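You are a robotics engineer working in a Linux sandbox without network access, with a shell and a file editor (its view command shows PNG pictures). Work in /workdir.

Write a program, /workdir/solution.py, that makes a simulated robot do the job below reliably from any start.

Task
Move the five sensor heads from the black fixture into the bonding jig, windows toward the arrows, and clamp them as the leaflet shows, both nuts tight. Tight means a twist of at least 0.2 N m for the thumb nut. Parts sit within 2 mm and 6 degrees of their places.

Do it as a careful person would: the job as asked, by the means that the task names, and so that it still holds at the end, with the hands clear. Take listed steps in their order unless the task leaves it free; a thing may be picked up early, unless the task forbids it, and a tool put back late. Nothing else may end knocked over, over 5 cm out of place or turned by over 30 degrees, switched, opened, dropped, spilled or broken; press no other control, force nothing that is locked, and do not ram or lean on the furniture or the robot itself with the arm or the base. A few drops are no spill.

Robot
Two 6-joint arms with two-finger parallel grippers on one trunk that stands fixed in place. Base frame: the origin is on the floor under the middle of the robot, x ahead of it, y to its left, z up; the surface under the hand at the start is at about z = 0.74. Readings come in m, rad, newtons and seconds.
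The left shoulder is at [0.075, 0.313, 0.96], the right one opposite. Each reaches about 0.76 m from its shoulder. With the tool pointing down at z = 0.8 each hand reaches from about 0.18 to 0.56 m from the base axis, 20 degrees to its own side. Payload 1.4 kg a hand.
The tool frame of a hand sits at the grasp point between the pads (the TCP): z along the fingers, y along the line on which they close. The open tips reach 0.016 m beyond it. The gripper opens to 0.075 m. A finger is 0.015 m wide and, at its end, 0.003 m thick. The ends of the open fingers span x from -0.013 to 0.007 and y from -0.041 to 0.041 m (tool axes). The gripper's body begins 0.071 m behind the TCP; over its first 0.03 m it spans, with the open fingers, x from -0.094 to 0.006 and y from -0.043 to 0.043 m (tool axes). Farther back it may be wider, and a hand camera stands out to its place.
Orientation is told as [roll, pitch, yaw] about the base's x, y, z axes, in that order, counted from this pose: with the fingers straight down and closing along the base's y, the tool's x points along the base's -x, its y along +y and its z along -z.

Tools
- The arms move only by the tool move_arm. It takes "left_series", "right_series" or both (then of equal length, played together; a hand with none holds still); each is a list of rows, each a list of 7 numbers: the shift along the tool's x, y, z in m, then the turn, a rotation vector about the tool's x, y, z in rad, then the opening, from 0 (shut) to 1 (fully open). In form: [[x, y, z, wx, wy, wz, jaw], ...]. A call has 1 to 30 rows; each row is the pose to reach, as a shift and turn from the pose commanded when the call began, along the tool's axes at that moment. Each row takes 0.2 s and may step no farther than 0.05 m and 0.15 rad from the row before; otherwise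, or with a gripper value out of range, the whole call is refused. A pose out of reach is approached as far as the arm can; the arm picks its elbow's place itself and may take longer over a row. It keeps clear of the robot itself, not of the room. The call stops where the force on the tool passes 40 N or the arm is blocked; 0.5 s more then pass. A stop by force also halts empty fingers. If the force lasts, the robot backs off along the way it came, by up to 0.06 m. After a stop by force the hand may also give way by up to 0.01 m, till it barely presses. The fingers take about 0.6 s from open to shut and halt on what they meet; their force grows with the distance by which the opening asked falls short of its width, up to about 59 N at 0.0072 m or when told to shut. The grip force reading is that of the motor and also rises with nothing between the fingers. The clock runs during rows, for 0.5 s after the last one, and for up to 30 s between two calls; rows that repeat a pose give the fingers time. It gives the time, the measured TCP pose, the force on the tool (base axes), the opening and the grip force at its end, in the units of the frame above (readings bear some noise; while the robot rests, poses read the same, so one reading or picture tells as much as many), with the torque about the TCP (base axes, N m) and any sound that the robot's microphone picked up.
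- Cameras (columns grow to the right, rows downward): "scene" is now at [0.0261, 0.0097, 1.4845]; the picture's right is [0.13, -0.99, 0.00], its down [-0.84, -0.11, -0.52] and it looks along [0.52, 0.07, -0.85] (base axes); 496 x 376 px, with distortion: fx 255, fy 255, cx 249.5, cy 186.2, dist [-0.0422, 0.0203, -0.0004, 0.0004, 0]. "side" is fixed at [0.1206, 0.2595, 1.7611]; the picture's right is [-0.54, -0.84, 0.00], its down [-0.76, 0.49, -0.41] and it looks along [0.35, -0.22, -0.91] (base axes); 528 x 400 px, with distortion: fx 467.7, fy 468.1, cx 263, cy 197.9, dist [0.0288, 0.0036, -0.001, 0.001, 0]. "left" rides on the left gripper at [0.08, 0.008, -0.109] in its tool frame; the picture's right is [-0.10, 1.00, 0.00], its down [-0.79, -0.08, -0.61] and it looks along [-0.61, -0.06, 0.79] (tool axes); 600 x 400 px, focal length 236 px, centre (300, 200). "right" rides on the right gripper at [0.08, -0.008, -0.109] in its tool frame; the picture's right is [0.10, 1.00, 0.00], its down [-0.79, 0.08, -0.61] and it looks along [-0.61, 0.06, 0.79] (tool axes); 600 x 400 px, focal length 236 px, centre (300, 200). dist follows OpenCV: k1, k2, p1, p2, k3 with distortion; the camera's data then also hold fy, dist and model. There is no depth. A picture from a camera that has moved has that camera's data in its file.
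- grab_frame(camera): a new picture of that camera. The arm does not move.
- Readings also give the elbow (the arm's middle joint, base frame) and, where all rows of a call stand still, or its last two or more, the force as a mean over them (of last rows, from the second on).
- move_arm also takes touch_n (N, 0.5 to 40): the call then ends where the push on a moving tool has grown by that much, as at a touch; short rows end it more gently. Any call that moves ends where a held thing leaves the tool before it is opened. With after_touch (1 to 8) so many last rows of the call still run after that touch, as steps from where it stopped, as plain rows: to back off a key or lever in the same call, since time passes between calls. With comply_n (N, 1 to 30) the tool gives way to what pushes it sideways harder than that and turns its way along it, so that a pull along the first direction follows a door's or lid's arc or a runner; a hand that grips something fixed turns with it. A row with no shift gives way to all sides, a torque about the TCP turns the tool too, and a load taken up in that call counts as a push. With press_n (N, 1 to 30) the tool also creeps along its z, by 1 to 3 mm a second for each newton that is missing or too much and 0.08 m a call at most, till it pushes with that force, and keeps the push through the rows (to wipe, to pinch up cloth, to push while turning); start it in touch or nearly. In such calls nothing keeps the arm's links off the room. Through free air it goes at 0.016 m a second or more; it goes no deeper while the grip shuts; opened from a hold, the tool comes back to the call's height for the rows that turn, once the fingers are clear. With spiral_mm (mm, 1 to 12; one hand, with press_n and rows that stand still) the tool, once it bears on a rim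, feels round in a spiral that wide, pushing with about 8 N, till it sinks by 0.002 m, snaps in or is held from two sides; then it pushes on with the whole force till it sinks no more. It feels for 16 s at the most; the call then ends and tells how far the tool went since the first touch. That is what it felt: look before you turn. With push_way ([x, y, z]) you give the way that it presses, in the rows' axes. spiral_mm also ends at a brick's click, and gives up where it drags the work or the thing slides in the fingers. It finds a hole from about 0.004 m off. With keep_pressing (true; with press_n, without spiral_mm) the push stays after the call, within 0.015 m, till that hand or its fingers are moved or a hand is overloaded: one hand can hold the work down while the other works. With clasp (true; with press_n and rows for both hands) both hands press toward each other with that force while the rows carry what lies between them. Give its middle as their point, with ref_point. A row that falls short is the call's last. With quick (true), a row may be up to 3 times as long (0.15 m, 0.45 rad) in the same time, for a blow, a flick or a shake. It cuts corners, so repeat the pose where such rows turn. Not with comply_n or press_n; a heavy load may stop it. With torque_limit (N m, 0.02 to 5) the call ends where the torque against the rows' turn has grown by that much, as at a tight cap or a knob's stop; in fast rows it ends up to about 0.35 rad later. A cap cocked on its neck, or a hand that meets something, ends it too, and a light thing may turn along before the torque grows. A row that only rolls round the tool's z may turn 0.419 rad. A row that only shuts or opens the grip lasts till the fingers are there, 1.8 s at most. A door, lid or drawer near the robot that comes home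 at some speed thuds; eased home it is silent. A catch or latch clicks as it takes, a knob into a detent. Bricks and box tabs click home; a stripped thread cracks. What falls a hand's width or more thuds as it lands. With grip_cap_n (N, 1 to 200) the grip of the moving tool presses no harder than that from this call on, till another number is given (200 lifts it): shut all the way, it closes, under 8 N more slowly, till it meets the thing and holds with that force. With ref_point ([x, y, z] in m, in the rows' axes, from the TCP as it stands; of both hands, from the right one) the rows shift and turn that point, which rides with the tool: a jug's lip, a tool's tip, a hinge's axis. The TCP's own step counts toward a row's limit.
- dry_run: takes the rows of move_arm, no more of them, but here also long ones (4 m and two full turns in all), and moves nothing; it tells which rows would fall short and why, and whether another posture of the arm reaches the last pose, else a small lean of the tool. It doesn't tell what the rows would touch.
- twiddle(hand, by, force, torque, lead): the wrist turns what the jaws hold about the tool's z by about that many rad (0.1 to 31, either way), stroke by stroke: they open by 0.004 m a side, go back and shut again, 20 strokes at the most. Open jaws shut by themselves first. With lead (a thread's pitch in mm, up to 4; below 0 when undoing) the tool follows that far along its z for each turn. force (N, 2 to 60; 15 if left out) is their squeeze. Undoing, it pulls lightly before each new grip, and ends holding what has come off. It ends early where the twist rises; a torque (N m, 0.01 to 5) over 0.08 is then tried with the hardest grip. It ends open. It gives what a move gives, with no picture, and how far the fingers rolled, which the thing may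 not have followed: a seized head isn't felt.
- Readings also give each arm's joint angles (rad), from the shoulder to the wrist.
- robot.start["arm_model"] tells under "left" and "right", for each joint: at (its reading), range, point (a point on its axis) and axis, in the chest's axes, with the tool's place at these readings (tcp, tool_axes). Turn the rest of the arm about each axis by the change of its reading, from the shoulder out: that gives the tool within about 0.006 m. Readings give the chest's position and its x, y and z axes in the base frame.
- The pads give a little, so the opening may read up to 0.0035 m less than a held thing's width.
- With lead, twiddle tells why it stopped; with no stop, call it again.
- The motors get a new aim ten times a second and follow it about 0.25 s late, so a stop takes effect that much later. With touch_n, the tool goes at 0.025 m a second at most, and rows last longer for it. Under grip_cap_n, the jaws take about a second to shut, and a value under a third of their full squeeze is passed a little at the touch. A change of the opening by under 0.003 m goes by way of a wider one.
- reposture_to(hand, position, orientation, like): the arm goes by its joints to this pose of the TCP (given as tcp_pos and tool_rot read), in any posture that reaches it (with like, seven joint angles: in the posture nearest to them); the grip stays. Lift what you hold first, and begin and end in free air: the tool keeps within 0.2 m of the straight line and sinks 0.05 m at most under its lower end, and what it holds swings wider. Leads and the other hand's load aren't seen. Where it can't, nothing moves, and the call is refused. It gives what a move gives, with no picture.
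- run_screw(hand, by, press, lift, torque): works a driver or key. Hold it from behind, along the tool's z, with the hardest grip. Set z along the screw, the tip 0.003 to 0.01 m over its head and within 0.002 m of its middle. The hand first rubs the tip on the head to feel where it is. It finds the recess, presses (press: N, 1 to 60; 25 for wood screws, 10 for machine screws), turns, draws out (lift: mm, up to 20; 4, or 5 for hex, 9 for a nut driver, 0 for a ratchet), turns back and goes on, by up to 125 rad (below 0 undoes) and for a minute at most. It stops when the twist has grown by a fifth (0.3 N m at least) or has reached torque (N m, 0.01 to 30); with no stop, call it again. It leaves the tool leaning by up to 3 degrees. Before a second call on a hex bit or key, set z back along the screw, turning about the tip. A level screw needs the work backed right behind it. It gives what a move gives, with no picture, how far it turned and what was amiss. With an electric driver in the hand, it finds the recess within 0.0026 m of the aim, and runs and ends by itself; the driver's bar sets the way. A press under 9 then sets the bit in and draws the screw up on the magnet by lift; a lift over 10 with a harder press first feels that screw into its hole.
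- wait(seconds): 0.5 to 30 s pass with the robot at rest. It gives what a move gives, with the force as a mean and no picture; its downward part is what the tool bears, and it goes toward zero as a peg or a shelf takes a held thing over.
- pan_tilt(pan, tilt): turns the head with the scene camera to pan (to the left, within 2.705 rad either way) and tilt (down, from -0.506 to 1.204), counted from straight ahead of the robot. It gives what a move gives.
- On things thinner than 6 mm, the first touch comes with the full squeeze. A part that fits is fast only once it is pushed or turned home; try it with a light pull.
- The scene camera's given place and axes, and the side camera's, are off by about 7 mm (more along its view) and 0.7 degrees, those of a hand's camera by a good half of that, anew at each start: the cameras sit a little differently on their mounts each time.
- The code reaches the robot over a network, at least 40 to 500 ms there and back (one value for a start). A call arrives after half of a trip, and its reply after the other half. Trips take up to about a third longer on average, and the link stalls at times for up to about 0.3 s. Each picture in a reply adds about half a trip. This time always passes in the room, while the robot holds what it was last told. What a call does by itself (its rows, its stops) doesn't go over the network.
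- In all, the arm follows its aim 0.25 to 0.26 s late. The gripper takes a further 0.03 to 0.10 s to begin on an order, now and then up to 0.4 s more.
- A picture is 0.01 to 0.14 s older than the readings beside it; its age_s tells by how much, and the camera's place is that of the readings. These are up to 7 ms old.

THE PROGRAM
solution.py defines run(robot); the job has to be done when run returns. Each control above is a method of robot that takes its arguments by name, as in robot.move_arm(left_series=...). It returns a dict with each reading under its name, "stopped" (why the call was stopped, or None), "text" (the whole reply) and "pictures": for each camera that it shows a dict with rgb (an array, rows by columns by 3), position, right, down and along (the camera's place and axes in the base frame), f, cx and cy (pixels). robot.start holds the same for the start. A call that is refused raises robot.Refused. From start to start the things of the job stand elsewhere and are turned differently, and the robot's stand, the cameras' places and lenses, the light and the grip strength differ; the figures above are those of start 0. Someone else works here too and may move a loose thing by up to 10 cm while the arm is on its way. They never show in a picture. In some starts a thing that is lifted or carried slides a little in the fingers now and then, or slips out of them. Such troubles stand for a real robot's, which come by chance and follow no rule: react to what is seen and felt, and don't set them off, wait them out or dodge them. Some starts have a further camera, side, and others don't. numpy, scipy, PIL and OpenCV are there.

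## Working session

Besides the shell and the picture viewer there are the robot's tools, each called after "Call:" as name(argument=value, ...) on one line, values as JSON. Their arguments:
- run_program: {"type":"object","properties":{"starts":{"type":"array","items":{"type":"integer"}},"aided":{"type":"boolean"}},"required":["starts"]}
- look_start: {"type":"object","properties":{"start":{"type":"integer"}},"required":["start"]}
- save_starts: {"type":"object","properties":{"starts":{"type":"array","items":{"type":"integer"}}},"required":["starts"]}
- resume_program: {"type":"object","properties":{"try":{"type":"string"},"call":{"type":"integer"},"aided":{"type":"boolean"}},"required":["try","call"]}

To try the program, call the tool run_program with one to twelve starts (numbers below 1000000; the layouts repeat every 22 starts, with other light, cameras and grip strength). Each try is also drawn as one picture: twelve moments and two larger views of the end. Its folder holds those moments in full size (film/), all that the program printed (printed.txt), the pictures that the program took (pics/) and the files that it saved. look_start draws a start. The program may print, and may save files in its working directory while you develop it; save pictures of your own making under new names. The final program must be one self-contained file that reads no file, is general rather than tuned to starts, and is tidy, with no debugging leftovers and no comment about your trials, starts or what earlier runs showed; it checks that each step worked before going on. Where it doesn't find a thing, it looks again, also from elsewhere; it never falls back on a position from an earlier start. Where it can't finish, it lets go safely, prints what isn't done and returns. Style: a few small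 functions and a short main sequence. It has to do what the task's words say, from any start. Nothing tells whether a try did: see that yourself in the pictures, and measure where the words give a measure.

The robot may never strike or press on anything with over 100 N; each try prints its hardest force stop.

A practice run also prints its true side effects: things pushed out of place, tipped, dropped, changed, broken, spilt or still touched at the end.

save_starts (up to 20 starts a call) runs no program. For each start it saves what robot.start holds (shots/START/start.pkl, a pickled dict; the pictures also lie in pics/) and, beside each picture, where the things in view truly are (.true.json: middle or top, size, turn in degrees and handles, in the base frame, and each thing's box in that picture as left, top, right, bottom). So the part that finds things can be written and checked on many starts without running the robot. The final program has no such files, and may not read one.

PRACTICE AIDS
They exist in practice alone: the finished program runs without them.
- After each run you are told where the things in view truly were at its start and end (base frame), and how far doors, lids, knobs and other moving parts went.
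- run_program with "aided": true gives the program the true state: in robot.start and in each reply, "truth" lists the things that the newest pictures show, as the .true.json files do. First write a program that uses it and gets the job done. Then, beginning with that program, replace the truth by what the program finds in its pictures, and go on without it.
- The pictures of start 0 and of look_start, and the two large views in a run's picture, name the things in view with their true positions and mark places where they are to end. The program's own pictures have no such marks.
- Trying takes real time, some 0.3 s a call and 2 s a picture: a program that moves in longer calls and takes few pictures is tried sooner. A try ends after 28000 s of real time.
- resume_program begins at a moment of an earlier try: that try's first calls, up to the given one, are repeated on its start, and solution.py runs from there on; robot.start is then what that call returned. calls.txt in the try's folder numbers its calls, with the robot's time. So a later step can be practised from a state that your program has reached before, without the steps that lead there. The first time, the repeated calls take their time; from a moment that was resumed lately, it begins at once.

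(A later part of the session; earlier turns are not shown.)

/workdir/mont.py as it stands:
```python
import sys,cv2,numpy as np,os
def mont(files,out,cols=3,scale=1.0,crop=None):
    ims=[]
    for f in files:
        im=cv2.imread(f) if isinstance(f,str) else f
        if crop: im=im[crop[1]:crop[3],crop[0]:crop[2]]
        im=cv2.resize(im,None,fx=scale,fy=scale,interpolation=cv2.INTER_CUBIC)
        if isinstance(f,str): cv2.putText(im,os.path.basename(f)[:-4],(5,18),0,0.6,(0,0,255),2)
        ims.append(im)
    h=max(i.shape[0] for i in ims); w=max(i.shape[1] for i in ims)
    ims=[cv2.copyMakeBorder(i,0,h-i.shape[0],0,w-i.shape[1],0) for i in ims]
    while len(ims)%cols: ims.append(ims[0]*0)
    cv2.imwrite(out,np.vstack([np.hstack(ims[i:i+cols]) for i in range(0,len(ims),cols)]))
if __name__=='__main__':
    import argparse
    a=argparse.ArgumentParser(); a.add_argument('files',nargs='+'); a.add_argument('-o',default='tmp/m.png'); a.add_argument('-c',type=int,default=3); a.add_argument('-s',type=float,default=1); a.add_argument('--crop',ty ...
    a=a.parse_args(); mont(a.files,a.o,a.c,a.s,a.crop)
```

Call:
run_program(starts=[0], aided=true)

```text
start 0: the program ran to its end; ended at 319 s after 251 calls; force stops 0; side effects: none; picture: runs/006_start0/film.png
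truly, at the start (base frame, m): sensor head middle [0.52, 0.363, 0.779], turned -90.0 degrees; pressure pad middle [0.369, -0.23, 0.745], turned -71.0 degrees; sensor head middle [0.52, 0.324, 0.779], turned -90.0 degrees; pressure pad middle [0.394, -0.082, 0.745], turned 91.0 degrees; sensor head middle [0.52, 0.285, 0.779], turned -90.0 degrees; pressure pad middle [0.405, 0.021, 0.745], turned -106.0 degrees; sensor head middle [0.52, 0.246, 0.779], turned -90.0 degrees; pressure pad middle [0.658, -0.19, 0.745], turned 4.0 degrees; sensor head middle [0.52, 0.207, 0.779], turned -90.0 degrees; pressure pad middle [0.402, -0.14, 0.745], turned -145.0 degrees; clamp bar middle [0.625, 0.264, 0.745], turned 75.0 degrees; thumb nut middle [0.638, 0.033, 0.747], turned 29.0 degrees; thumb nut middle [0.406, -0.027, 0.747], turned -137.0 degrees; kitting tray middle [0.505, -0.305, 0.744], turned -90.0 degrees
truly, at the end (base frame, m): sensor head middle [0.52, 0.363, 0.779], turned -90.0 degrees; pressure pad middle [0.369, -0.23, 0.745], turned -71.0 degrees; sensor head middle [0.52, 0.324, 0.779], turned -90.0 degrees; pressure pad middle [0.394, -0.082, 0.745], turned 91.0 degrees; sensor head middle [0.52, 0.285, 0.779], turned -90.0 degrees; pressure pad middle [0.405, 0.021, 0.745], turned -106.0 degrees; sensor head middle [0.52, 0.246, 0.779], turned -90.0 degrees; pressure pad middle [0.658, -0.19, 0.745], turned 4.0 degrees; sensor head middle [0.52, 0.207, 0.779], turned -90.0 degrees; pressure pad middle [0.402, -0.14, 0.745], turned -145.0 degrees; clamp bar middle [0.625, 0.264, 0.745], turned 75.0 degrees; thumb nut middle [0.638, 0.033, 0.747], turned 29.0 degrees; thumb nut middle [0.406, -0.027, 0.747], turned -137.0 degrees; kitting tray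 middle [0.505, -0.305, 0.744], turned -90.0 degrees; leaflet middle [0.802, -0.044, 0.873], turned -87.0 degrees
4 0.0497 0.8418] err mm [ -5.1   1.4 -15.4] dq [ 8.9 37.4 -8.9 13.8 21.5 15.6] F [8.0, -5.1, -0.6] None 291.9
back left cmd [0.4726 0.0457 0.816 ] err mm [2.8 2.1 7.4] dq [-12.6 -34.1  34.3 -29.6 -22.4 -23.5] F [-7.3, 5.7, 1.0] None 292.9
app3 left cmd [0.4842 0.051  0.84  ] err mm [ -5.    0.6 -15.8] dq [  9.   41.4 -15.2  16.9  18.   16.2] F [7.5, -5.4, -1.2] None 294.4
back left cmd [0.4726 0.0457 0.816 ] err mm [3.7 0.4 7. ] dq [ -9.  -27.9  24.4 -27.7 -17.4 -22.1] F [-9.3, 6.3, -0.8] None 295.3
app6 left cmd [0.4829 0.0489 0.8423] err mm [ -5.3   0.6 -13.6] dq [ 8.8 33.  -8.3 14.6 16.8 17.9] F [5.4, -5.1, -0.7] None 297.3
back left cmd [0.4726 0.0457 0.816 ] err mm [ 3.1 -0.3  9.1] dq [ -8.  -32.4  24.3 -24.2 -19.4 -19.3] F [-6.6, 5.0, -0.2] None 298.3
app6 left cmd [0.4846 0.0518 0.8401] err mm [ -4.5   1.1 -15. ] dq [  7.5  38.9 -13.6  15.8  17.4  15. ] F [7.1, -5.0, -0.2] None 300.3
back left cmd [0.4726 0.0457 0.816 ] err mm [2.3 0.7 8.8] dq [ -8.  -36.5  33.  -28.1 -18.  -25. ] F [-8.3, 6.1, -0.5] None 301.3
app6 left cmd [0.4836 0.0494 0.8415] err mm [ -5.3  -0.3 -15.6] dq [ 10.7  43.3 -19.2  20.1  17.7  16.8] F [5.9, -5.8, -0.5] None 303.3
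back left cmd [0.4726 0.0457 0.816 ] err mm [6.2 0.2 8. ] dq [-11.7 -20.1   6.  -19.1 -18.8 -23. ] F [-7.1, 6.3, -0.1] None 304.3
app6 left cmd [0.4828 0.0501 0.8398] err mm [ -3.7  -1.3 -12.1] dq [  9.7  37.4 -21.9  18.6  14.1  16.2] F [8.0, -6.2, -1.0] None 306.4
back left cmd [0.4726 0.0457 0.816 ] err mm [ 2.7 -0.9  8.9] dq [ -5.8 -32.   24.4 -24.2 -16.8 -17.1] F [-6.5, 6.4, -0.9] None 307.4
app6 left cmd [0.4843 0.0495 0.8408] err mm [ -6.2   0.1 -15.4] dq [ 10.5  44.4 -22.3  27.1  15.8  16.2] F [7.5, -5.7, -0.4] None 309.6
back left cmd [0.4726 0.0457 0.816 ] err mm [ 3.1 -0.7  8.6] dq [ -7.9 -32.2  25.9 -27.4 -21.5 -21.3] F [-8.8, 5.6, -0.6] None 310.6
app6 left cmd [0.4835 0.0515 0.8394] err mm [ -6.    1.5 -17.2] dq [  8.   45.  -15.8  21.   16.3  15. ] F [5.7, -4.2, -0.9] None 312.6
back left cmd [0.4726 0.0457 0.816 ] err mm [1.3 1.5 5.6] dq [ -8.7 -32.8  38.8 -31.6 -17.8 -19.1] F [-6.1, 4.8, -0.5] None 313.6
app6 left cmd [0.4837 0.0508 0.8418] err mm [ -4.8   0.4 -14.2] dq [  9.1  37.  -12.9  15.8  18.2  17.2] F [7.8, -6.0, -0.2] None 315.6
back left cmd [0.4726 0.0457 0.816 ] err mm [2.7 1.  8.8] dq [ -9.9 -34.5  29.3 -25.1 -20.  -21. ] F [-8.1, 5.6, -0.4] None 316.6
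app6 left cmd [0.4838 0.0504 0.8407] err mm [ -5.7   2.1 -12.9] dq [ 6.  25.2  3.3  8.9 14.6 14.3] F [7.2, -5.1, -0.3] None 318.6
```

```bash
cd /workdir; cat > tmp/an.py <<'EOF'
import sys; sys.path.insert(0,'/workdir')
from lib0 import *
log=pickle.load(open('runs/006_start0/log.pkl','rb'))
for tag in ['app1','app3','app6']:
    E=[l for l in log if l['tag']==tag]
    for part in (E[:8],E[8:]):
        dq=np.array([l['qr']-l['qc'] for l in part])*1000; e=np.array([np.array(l['r']['left_tcp_pos'])-l['p'] for l in part])*1000
        print(tag,dq.mean(0).round(1),dq.std(0).round(1),'pos',e.mean(0).round(1),e.std(0).round(1))
import cv2
from mont import mont
P=[l['pic']['rgb'][...,::-1].copy() for l in log if l['tag']=='jig']
mont(P[::3],'tmp/m.png',5,0.6)
P=[l['pic']['rgb'][...,::-1].copy() for l in log if l['tag']=='jaw']
mont(P[0::2][::1],'tmp/a.png',3,1.5,(130,130,530,400))
EOF
python3 tmp/an.py
```

```text
app1 [-10.5 -31.8  26.6 -24.  -19.6 -21.2] [3.5 3.1 6.7 3.3 1.7 3.2] pos [3.1 1.2 8.5] [1.6 1.  1.2]
app1 [ 10.8  43.3 -17.8  23.8  16.7  19.7] [ 2.3  9.  17.8  7.8  1.5  2.1] pos [ -6.3   0.1 -15.9] [2.  1.2 0.8]
app3 [ -8.  -28.1  24.5 -22.9 -18.5 -19.2] [ 2.2  7.  13.9  8.4  1.6  2. ] pos [2.1 0.4 7.1] [1.4 1.1 0.9]
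app3 [  6.9  37.4 -10.7  17.1  16.5  16.6] [2.  2.8 4.4 2.  2.1 1.1] pos [ -5.1   1.5 -14.8] [0.6 1.  1.1]
app6 [ -8.2 -26.5  23.  -21.1 -19.4 -16.3] [1.2 3.6 3.6 3.5 1.5 2.2] pos [2.1 0.4 6.7] [0.6 0.7 1.1]
app6 [  8.9  38.2 -14.   17.7  16.   15.7] [2.1 5.7 6.7 4.5 1.5 1.3] pos [ -5.2   0.5 -14.5] [0.8 1.  1.5]
```

View /workdir/tmp/m.png

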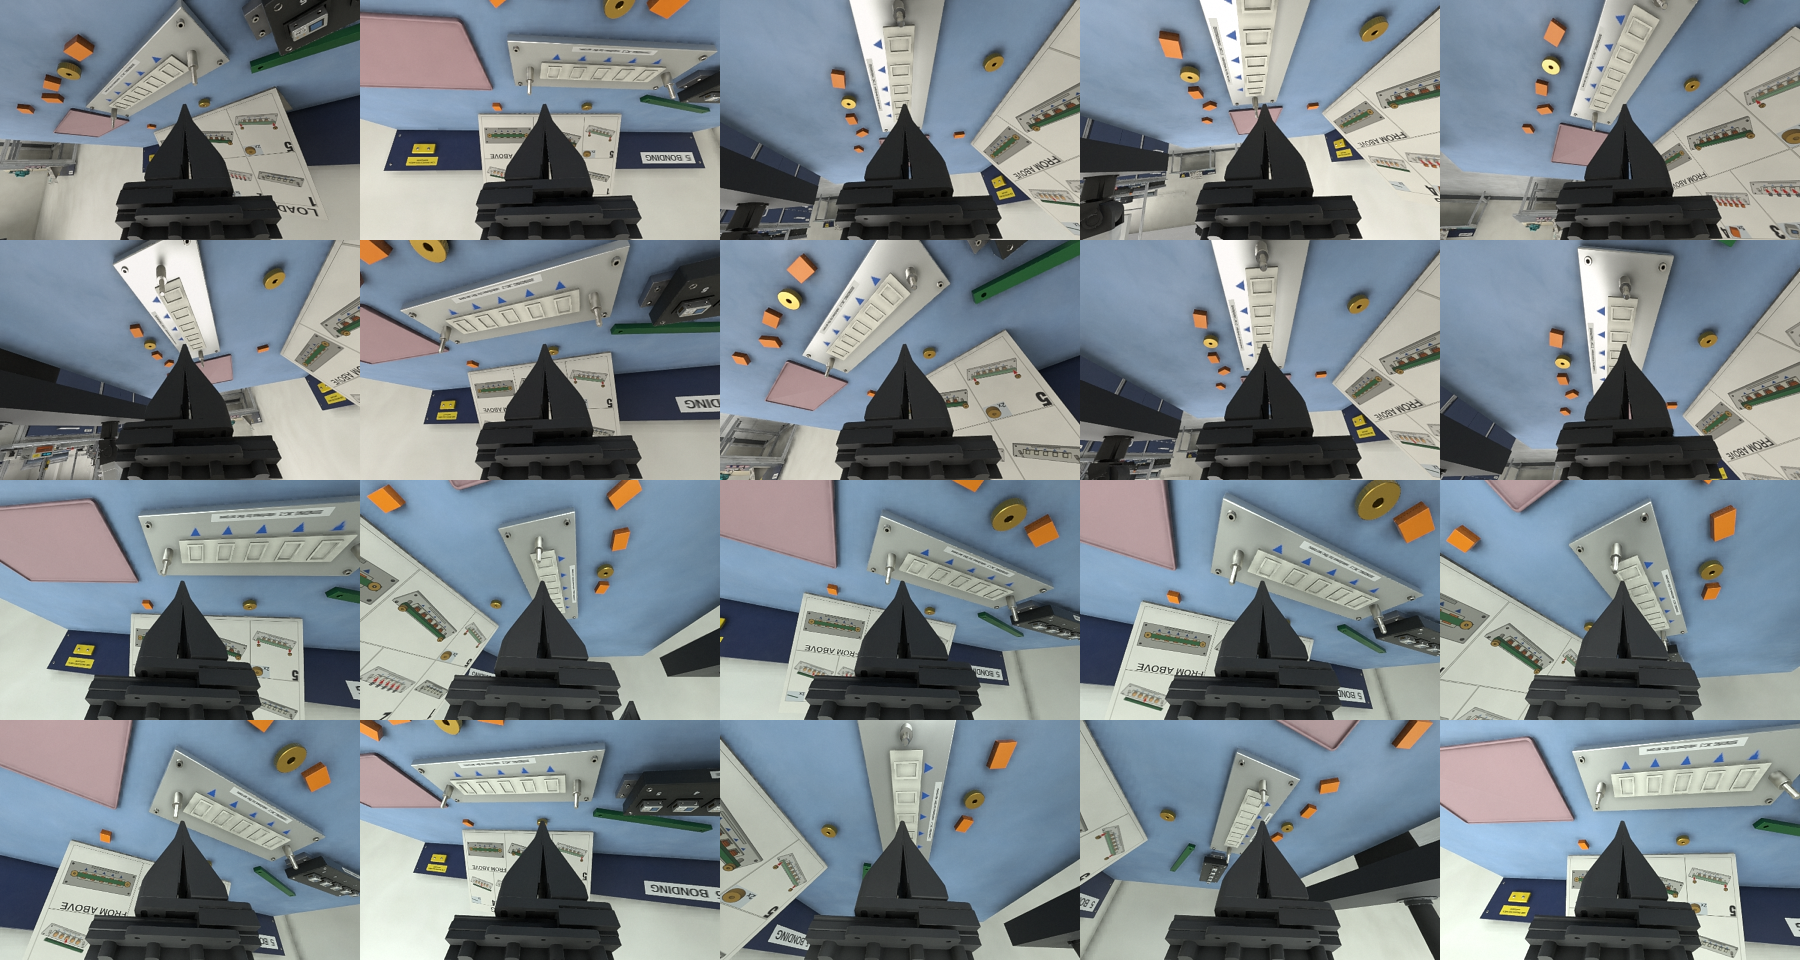

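View /workdir/tmp/a.png

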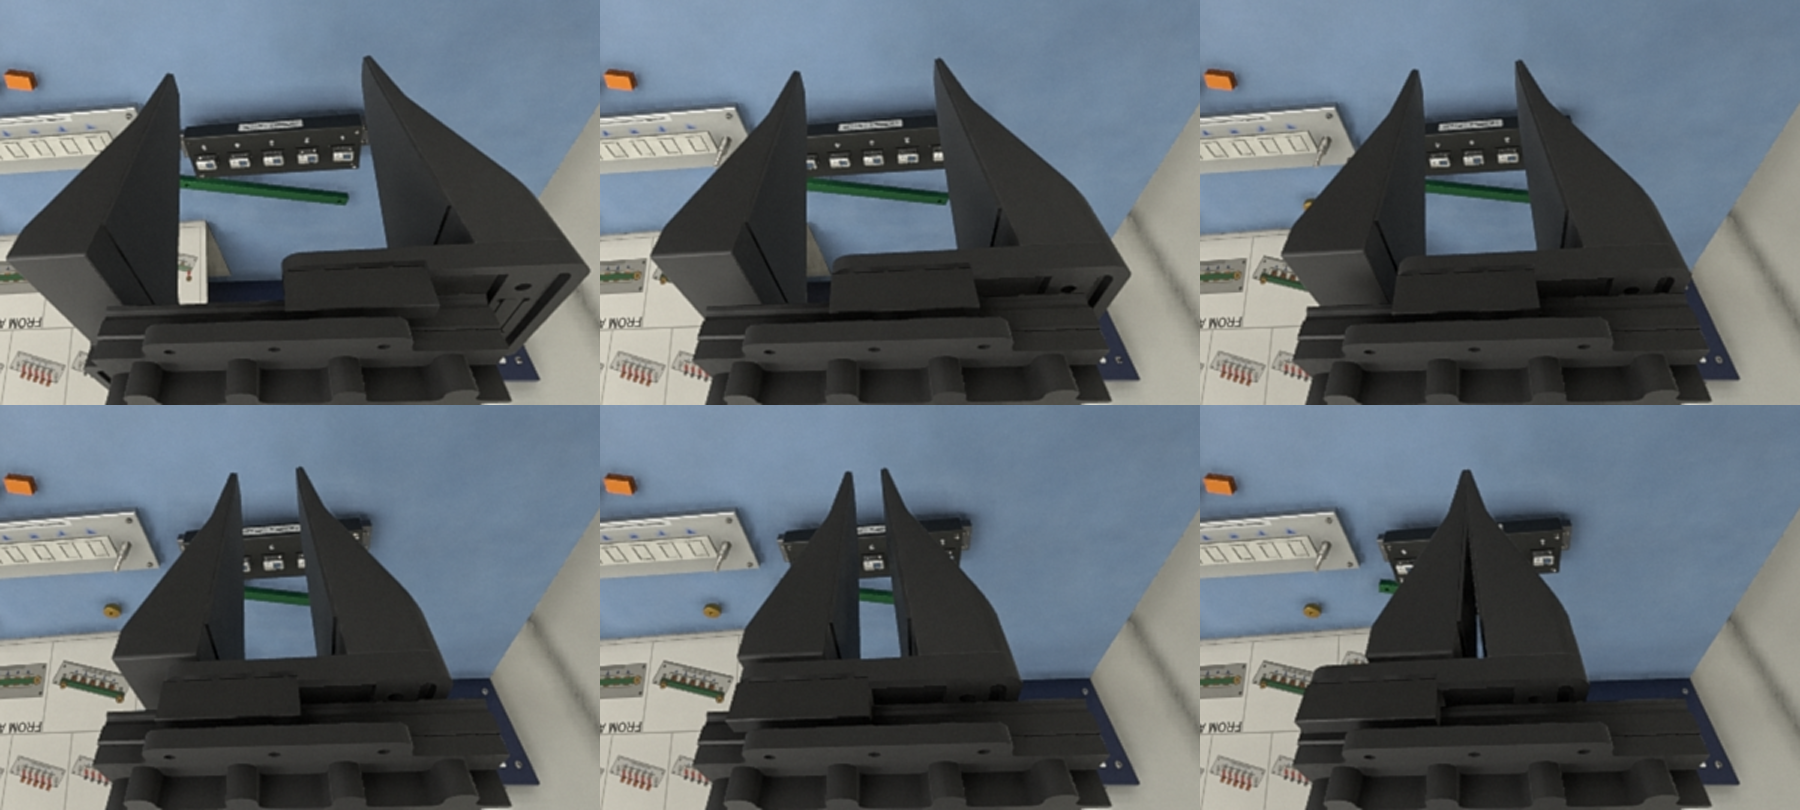

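```bash
cd /workdir; cat > vis0.py <<'EOF'
import sys; sys.path.insert(0,'/workdir')
from lib0 import *
import cv2
from mont import mont
def camT(pic):
    R=np.array([pic['right'],pic['down'],pic['along']]).T
    u,_,v=np.linalg.svd(R); T=np.eye(4); T[:3,:3]=u@v; T[:3,3]=pic['position']; return T
def proj(pic,T,X):
    c=(np.asarray(X)-T[:3,3])@T[:3,:3]
    x,y=c[...,0]/c[...,2],c[...,1]/c[...,2]
    if 'dist' in pic:
        k1,k2,p1,p2,k3=pic['dist']; r=x*x+y*y; g=1+r*(k1+r*(k2+r*k3))
        x,y=x*g+2*p1*x*y+p2*(r+2*x*x),y*g+p1*(r+2*y*y)+2*p2*x*y
    return np.stack([pic['cx']+pic['f']*x,pic['cy']+pic.get('fy',pic['f'])*y],-1)
def rect(pic,T,x0,x1,y0,y1,z,res,interp=cv2.INTER_CUBIC):
    # picture: up = +x, left = +y
    X,Y=np.meshgrid(np.arange(x1,x0,-res),np.arange(y1,y0,-res),indexing='ij')
    uv=proj(pic,T,np.stack([X,Y,X*0+z],-1)).astype(np.float32)
    return cv2.remap(pic['rgb'][...,::-1].copy(),uv[...,0],uv[...,1],interp)
EOF
cat > tmp/an.py <<'EOF'
from vis0 import *
log=pickle.load(open('runs/006_start0/log.pkl','rb'))
P=[l['pic'] for l in log if l['tag']=='jig']
ims=[rect(p,camT(p),0.38,0.62,-0.2,0.2,0.75,0.001) for p in P[::3]]
for im in ims:
    cv2.line(im,(200,0),(200,240),(0,0,255));cv2.line(im,(0,120),(400,120),(0,0,255))
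mont(ims,'tmp/m.png',4,1.2)
EOF
PYTHONPATH=. python3 tmp/an.py
```

```text
Traceback (most recent call last):
  File "/workdir/tmp/an.py", line 1, in <module>
    from vis0 import *
  File "/workdir/vis0.py", line 3, in <module>
    import cv2
ModuleNotFoundError: No module named 'cv2'
```

View /workdir/tmp/m.png

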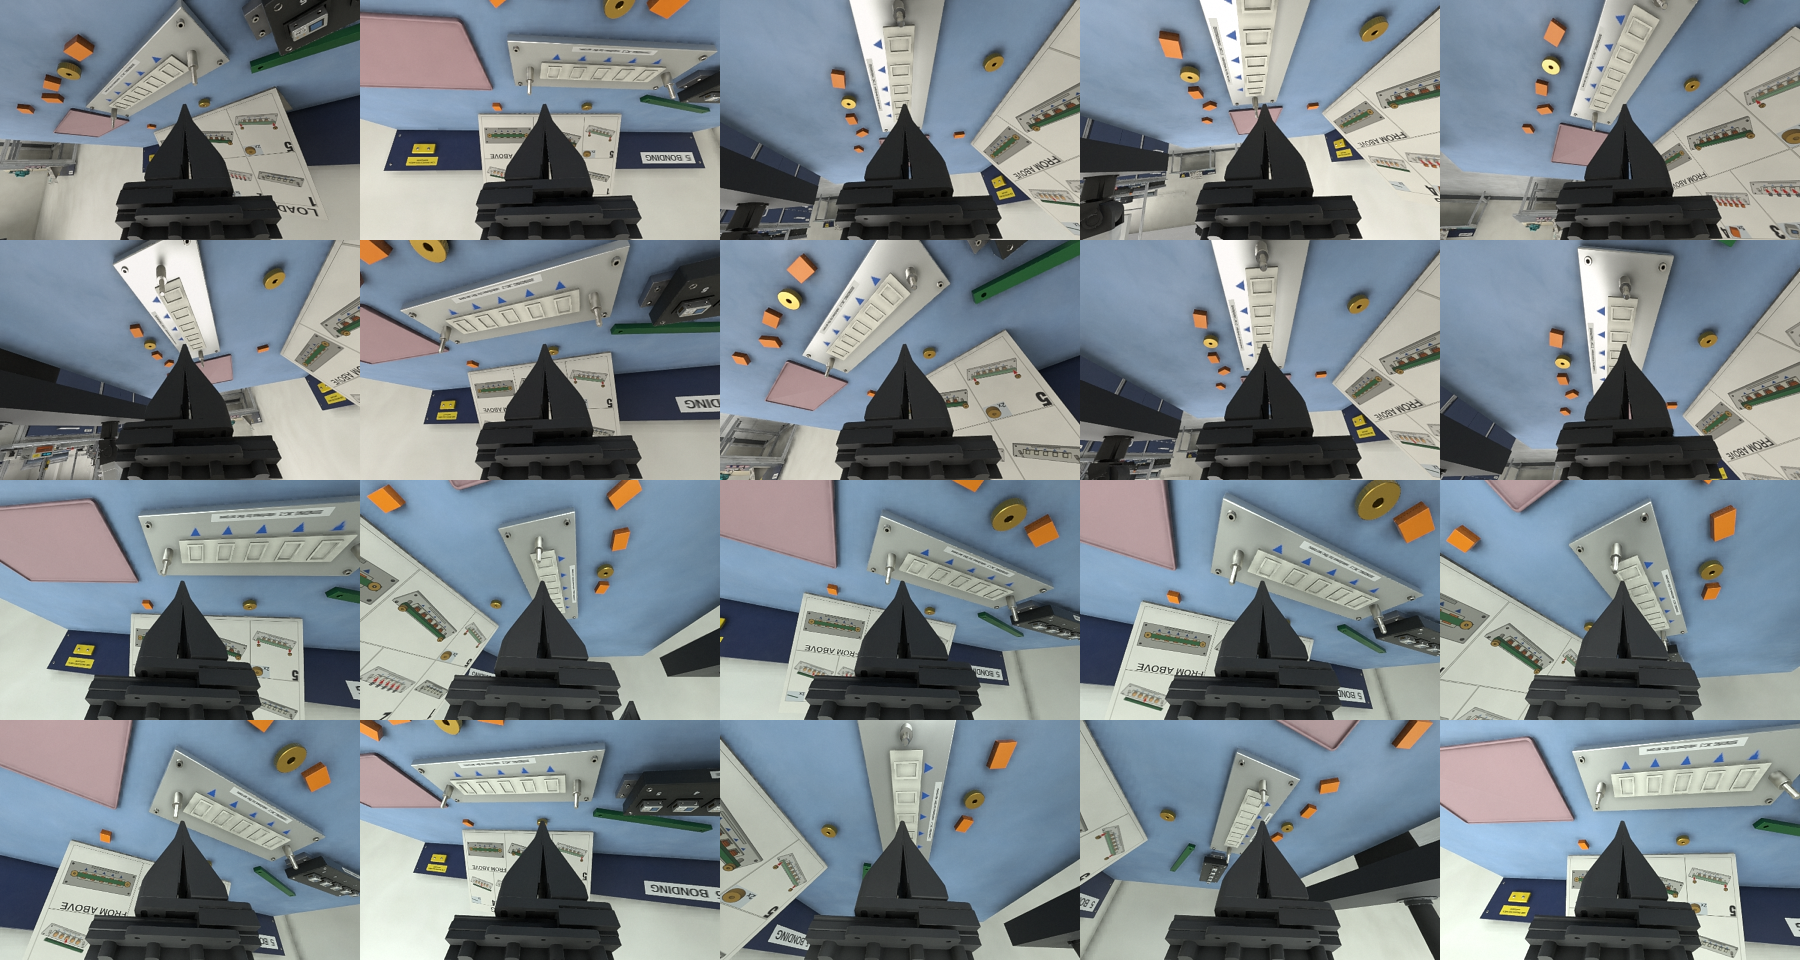

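```bash
cd /workdir; cp tmp/an.py an.py; python3 an.py && echo ok
```

```text
ok
```

View /workdir/tmp/m.png

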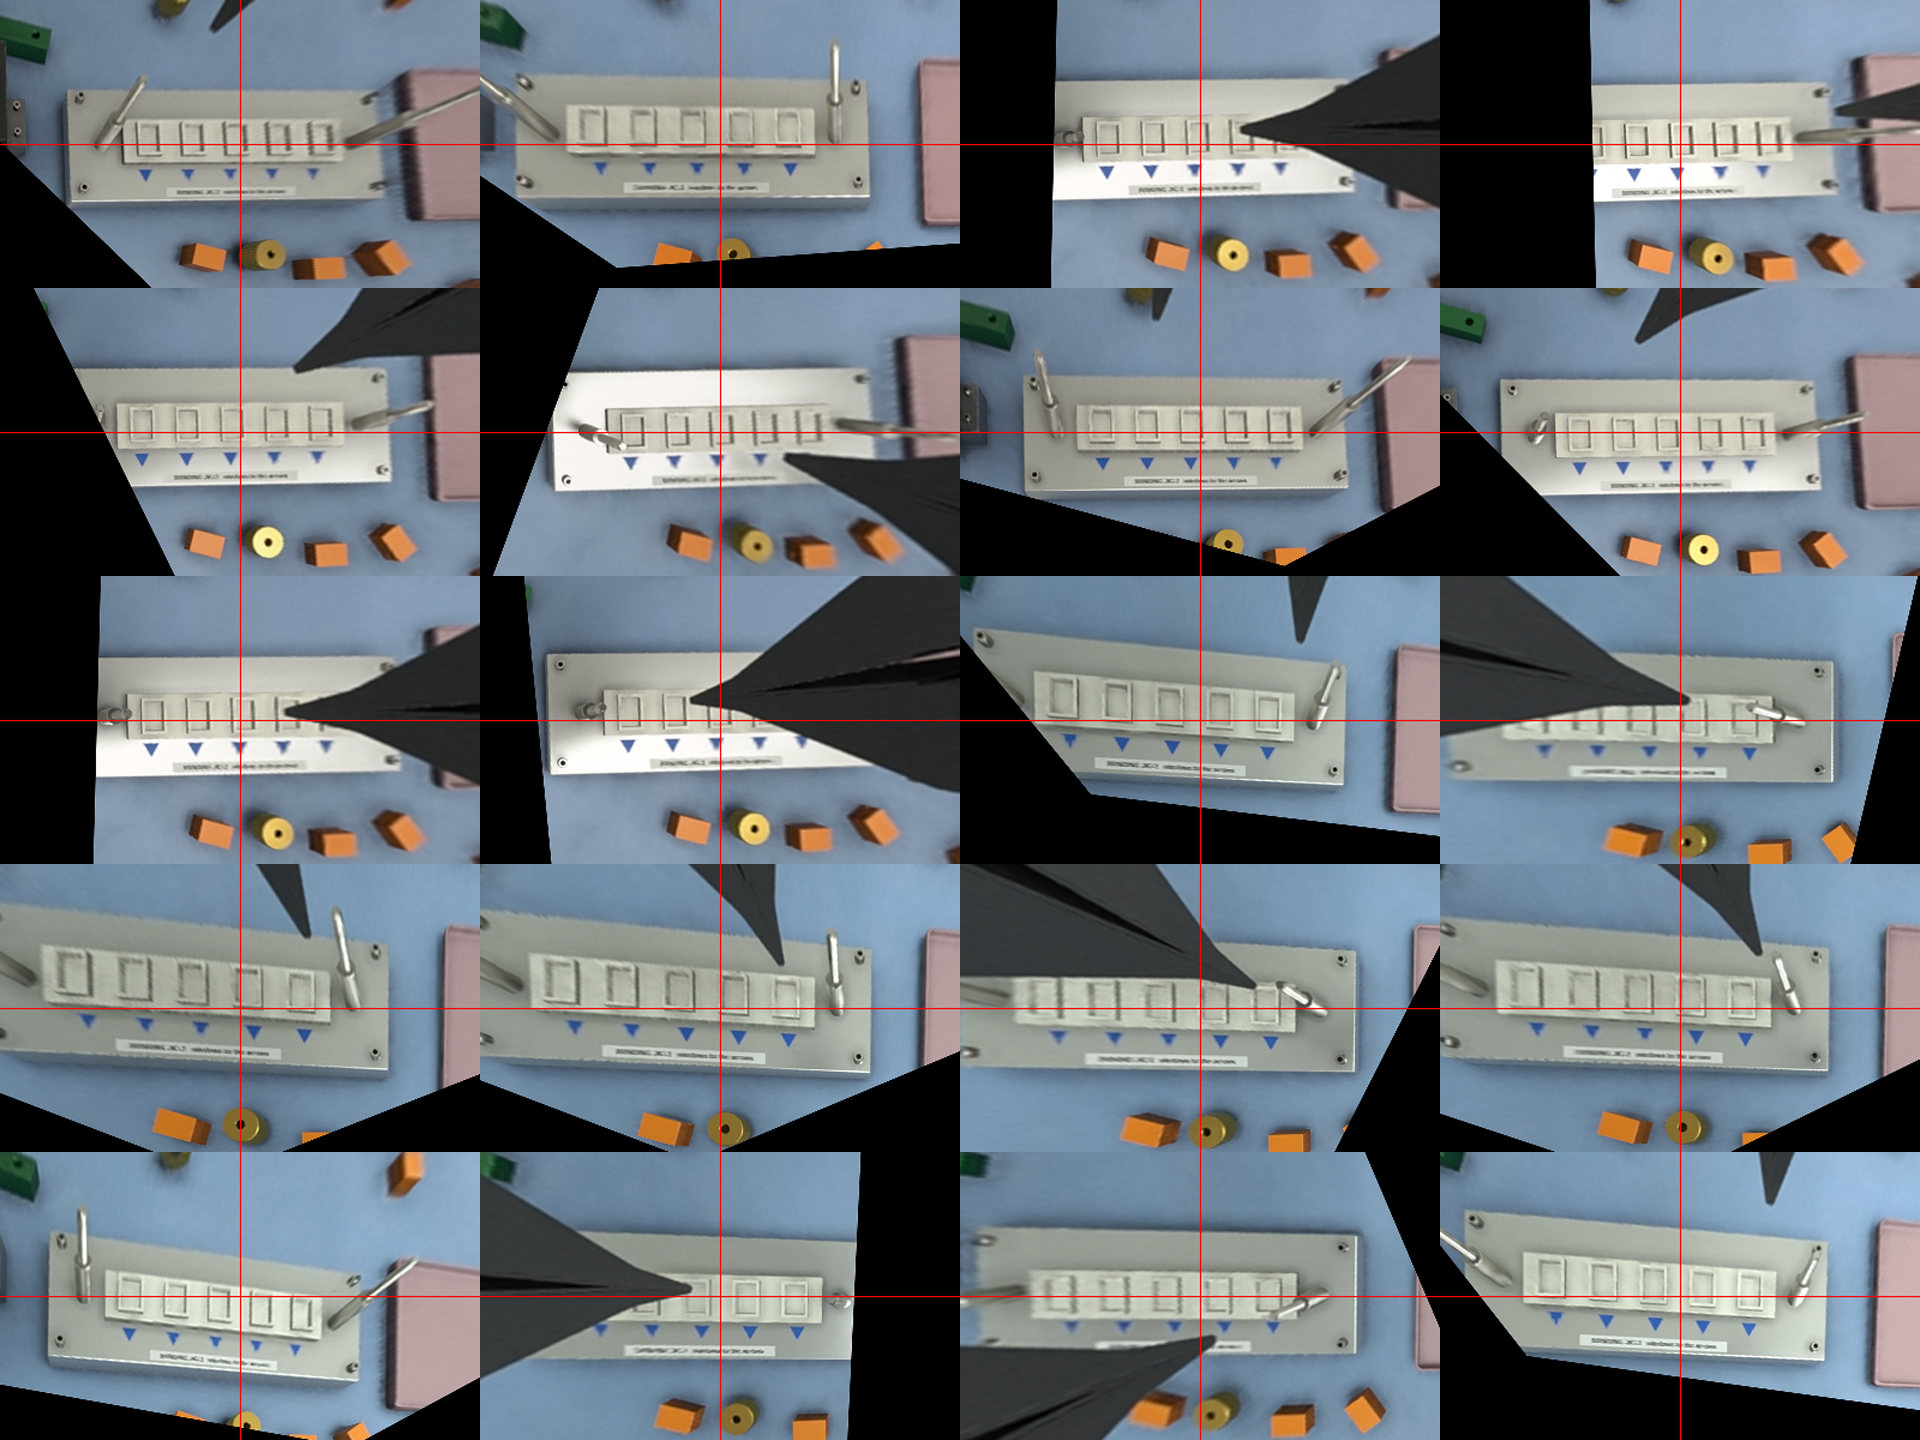

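```bash
cd /workdir; cat > an.py <<'EOF'
from vis0 import *
log=pickle.load(open('runs/006_start0/log.pkl','rb'))
P=[l['pic'] for l in log if l['tag']=='jig']
def feats(rgb):
    f=np.log(rgb.astype(np.float32)+12)
    return f[...,2]-f[...,0], f[...,1]-(f[...,0]+f[...,2])/2
ims=[]
for p in [P[0],P[15],P[36]]+[pickle.load(open(f'shots/{s}/start.pkl','rb'))['pictures'][c] for s,c in [(2,'left'),(4,'scene'),(18,'right')]]:
    b,g=feats(p['rgb'])
    ims.append(p['rgb'][...,::-1].copy())
    ims.append(cv2.applyColorMap(np.clip(128+b*100,0,255).astype(np.uint8),cv2.COLORMAP_TURBO))
    ims.append(cv2.applyColorMap(np.clip(128+g*300,0,255).astype(np.uint8),cv2.COLORMAP_TURBO))
mont(ims,'tmp/m.png',3,0.85)
import json
for s in range(22):
    d=pickle.load(open(f'shots/{s}/start.pkl','rb'))
    print(s,{c:(round(p['f'],1),p['cx'],p['cy'],p['rgb'].shape[:2],'dist' in p) for c,p in d['pictures'].items() if c!='side'},d['pictures']['scene']['position'],d['head pan, tilt']) if s<8 else 0
EOF
python3 an.py
```

```text
0 {'scene': (255.0, 249.5, 186.2, (376, 496), True), 'right': (235.6, 300.0, 200.0, (400, 600), False), 'left': (235.6, 300.0, 200.0, (400, 600), False)} [0.0261 0.0097 1.4845] [0.133, 1.019]
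1 {'scene': (214.6, 249.5, 186.2, (376, 496), True), 'right': (235.6, 300.0, 200.0, (400, 600), False), 'left': (235.6, 300.0, 200.0, (400, 600), False)} [0.0298 0.0036 1.488 ] [0.047, 0.972]
2 {'scene': (233.4, 249.5, 186.2, (376, 496), True), 'right': (235.6, 300.0, 200.0, (400, 600), False), 'left': (235.6, 300.0, 200.0, (400, 600), False)} [0.0195 0.0206 1.4805] [0.305, 1.077]
3 {'scene': (205.5, 249.5, 186.2, (376, 496), True), 'right': (235.6, 300.0, 200.0, (400, 600), False), 'left': (235.6, 300.0, 200.0, (400, 600), False)} [0.0261 0.0007 1.4839] [0.01, 1.028]
4 {'scene': (232.9, 249.5, 186.2, (376, 496), True), 'right': (235.6, 300.0, 200.0, (400, 600), False), 'left': (235.6, 300.0, 200.0, (400, 600), False)} [0.0239 0.0364 1.4913] [0.48, 0.929]
5 {'scene': (196.9, 249.5, 186.2, (376, 496), True), 'right': (235.6, 300.0, 200.0, (400, 600), False), 'left': (235.6, 300.0, 200.0, (400, 600), False)} [ 0.0242 -0.0003  1.4819] [-0.003, 1.054]
6 {'scene': (232.0, 249.5, 186.2, (376, 496), True), 'right': (235.6, 300.0, 200.0, (400, 600), False), 'left': (235.6, 300.0, 200.0, (400, 600), False)} [0.0273 0.0032 1.4851] [0.044, 1.011]
7 {'scene': (238.0, 249.5, 186.2, (376, 496), True), 'right': (235.6, 300.0, 200.0, (400, 600), False), 'left': (235.6, 300.0, 200.0, (400, 600), False)} [0.0134 0.0001 1.4729] [0.002, 1.194]
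```

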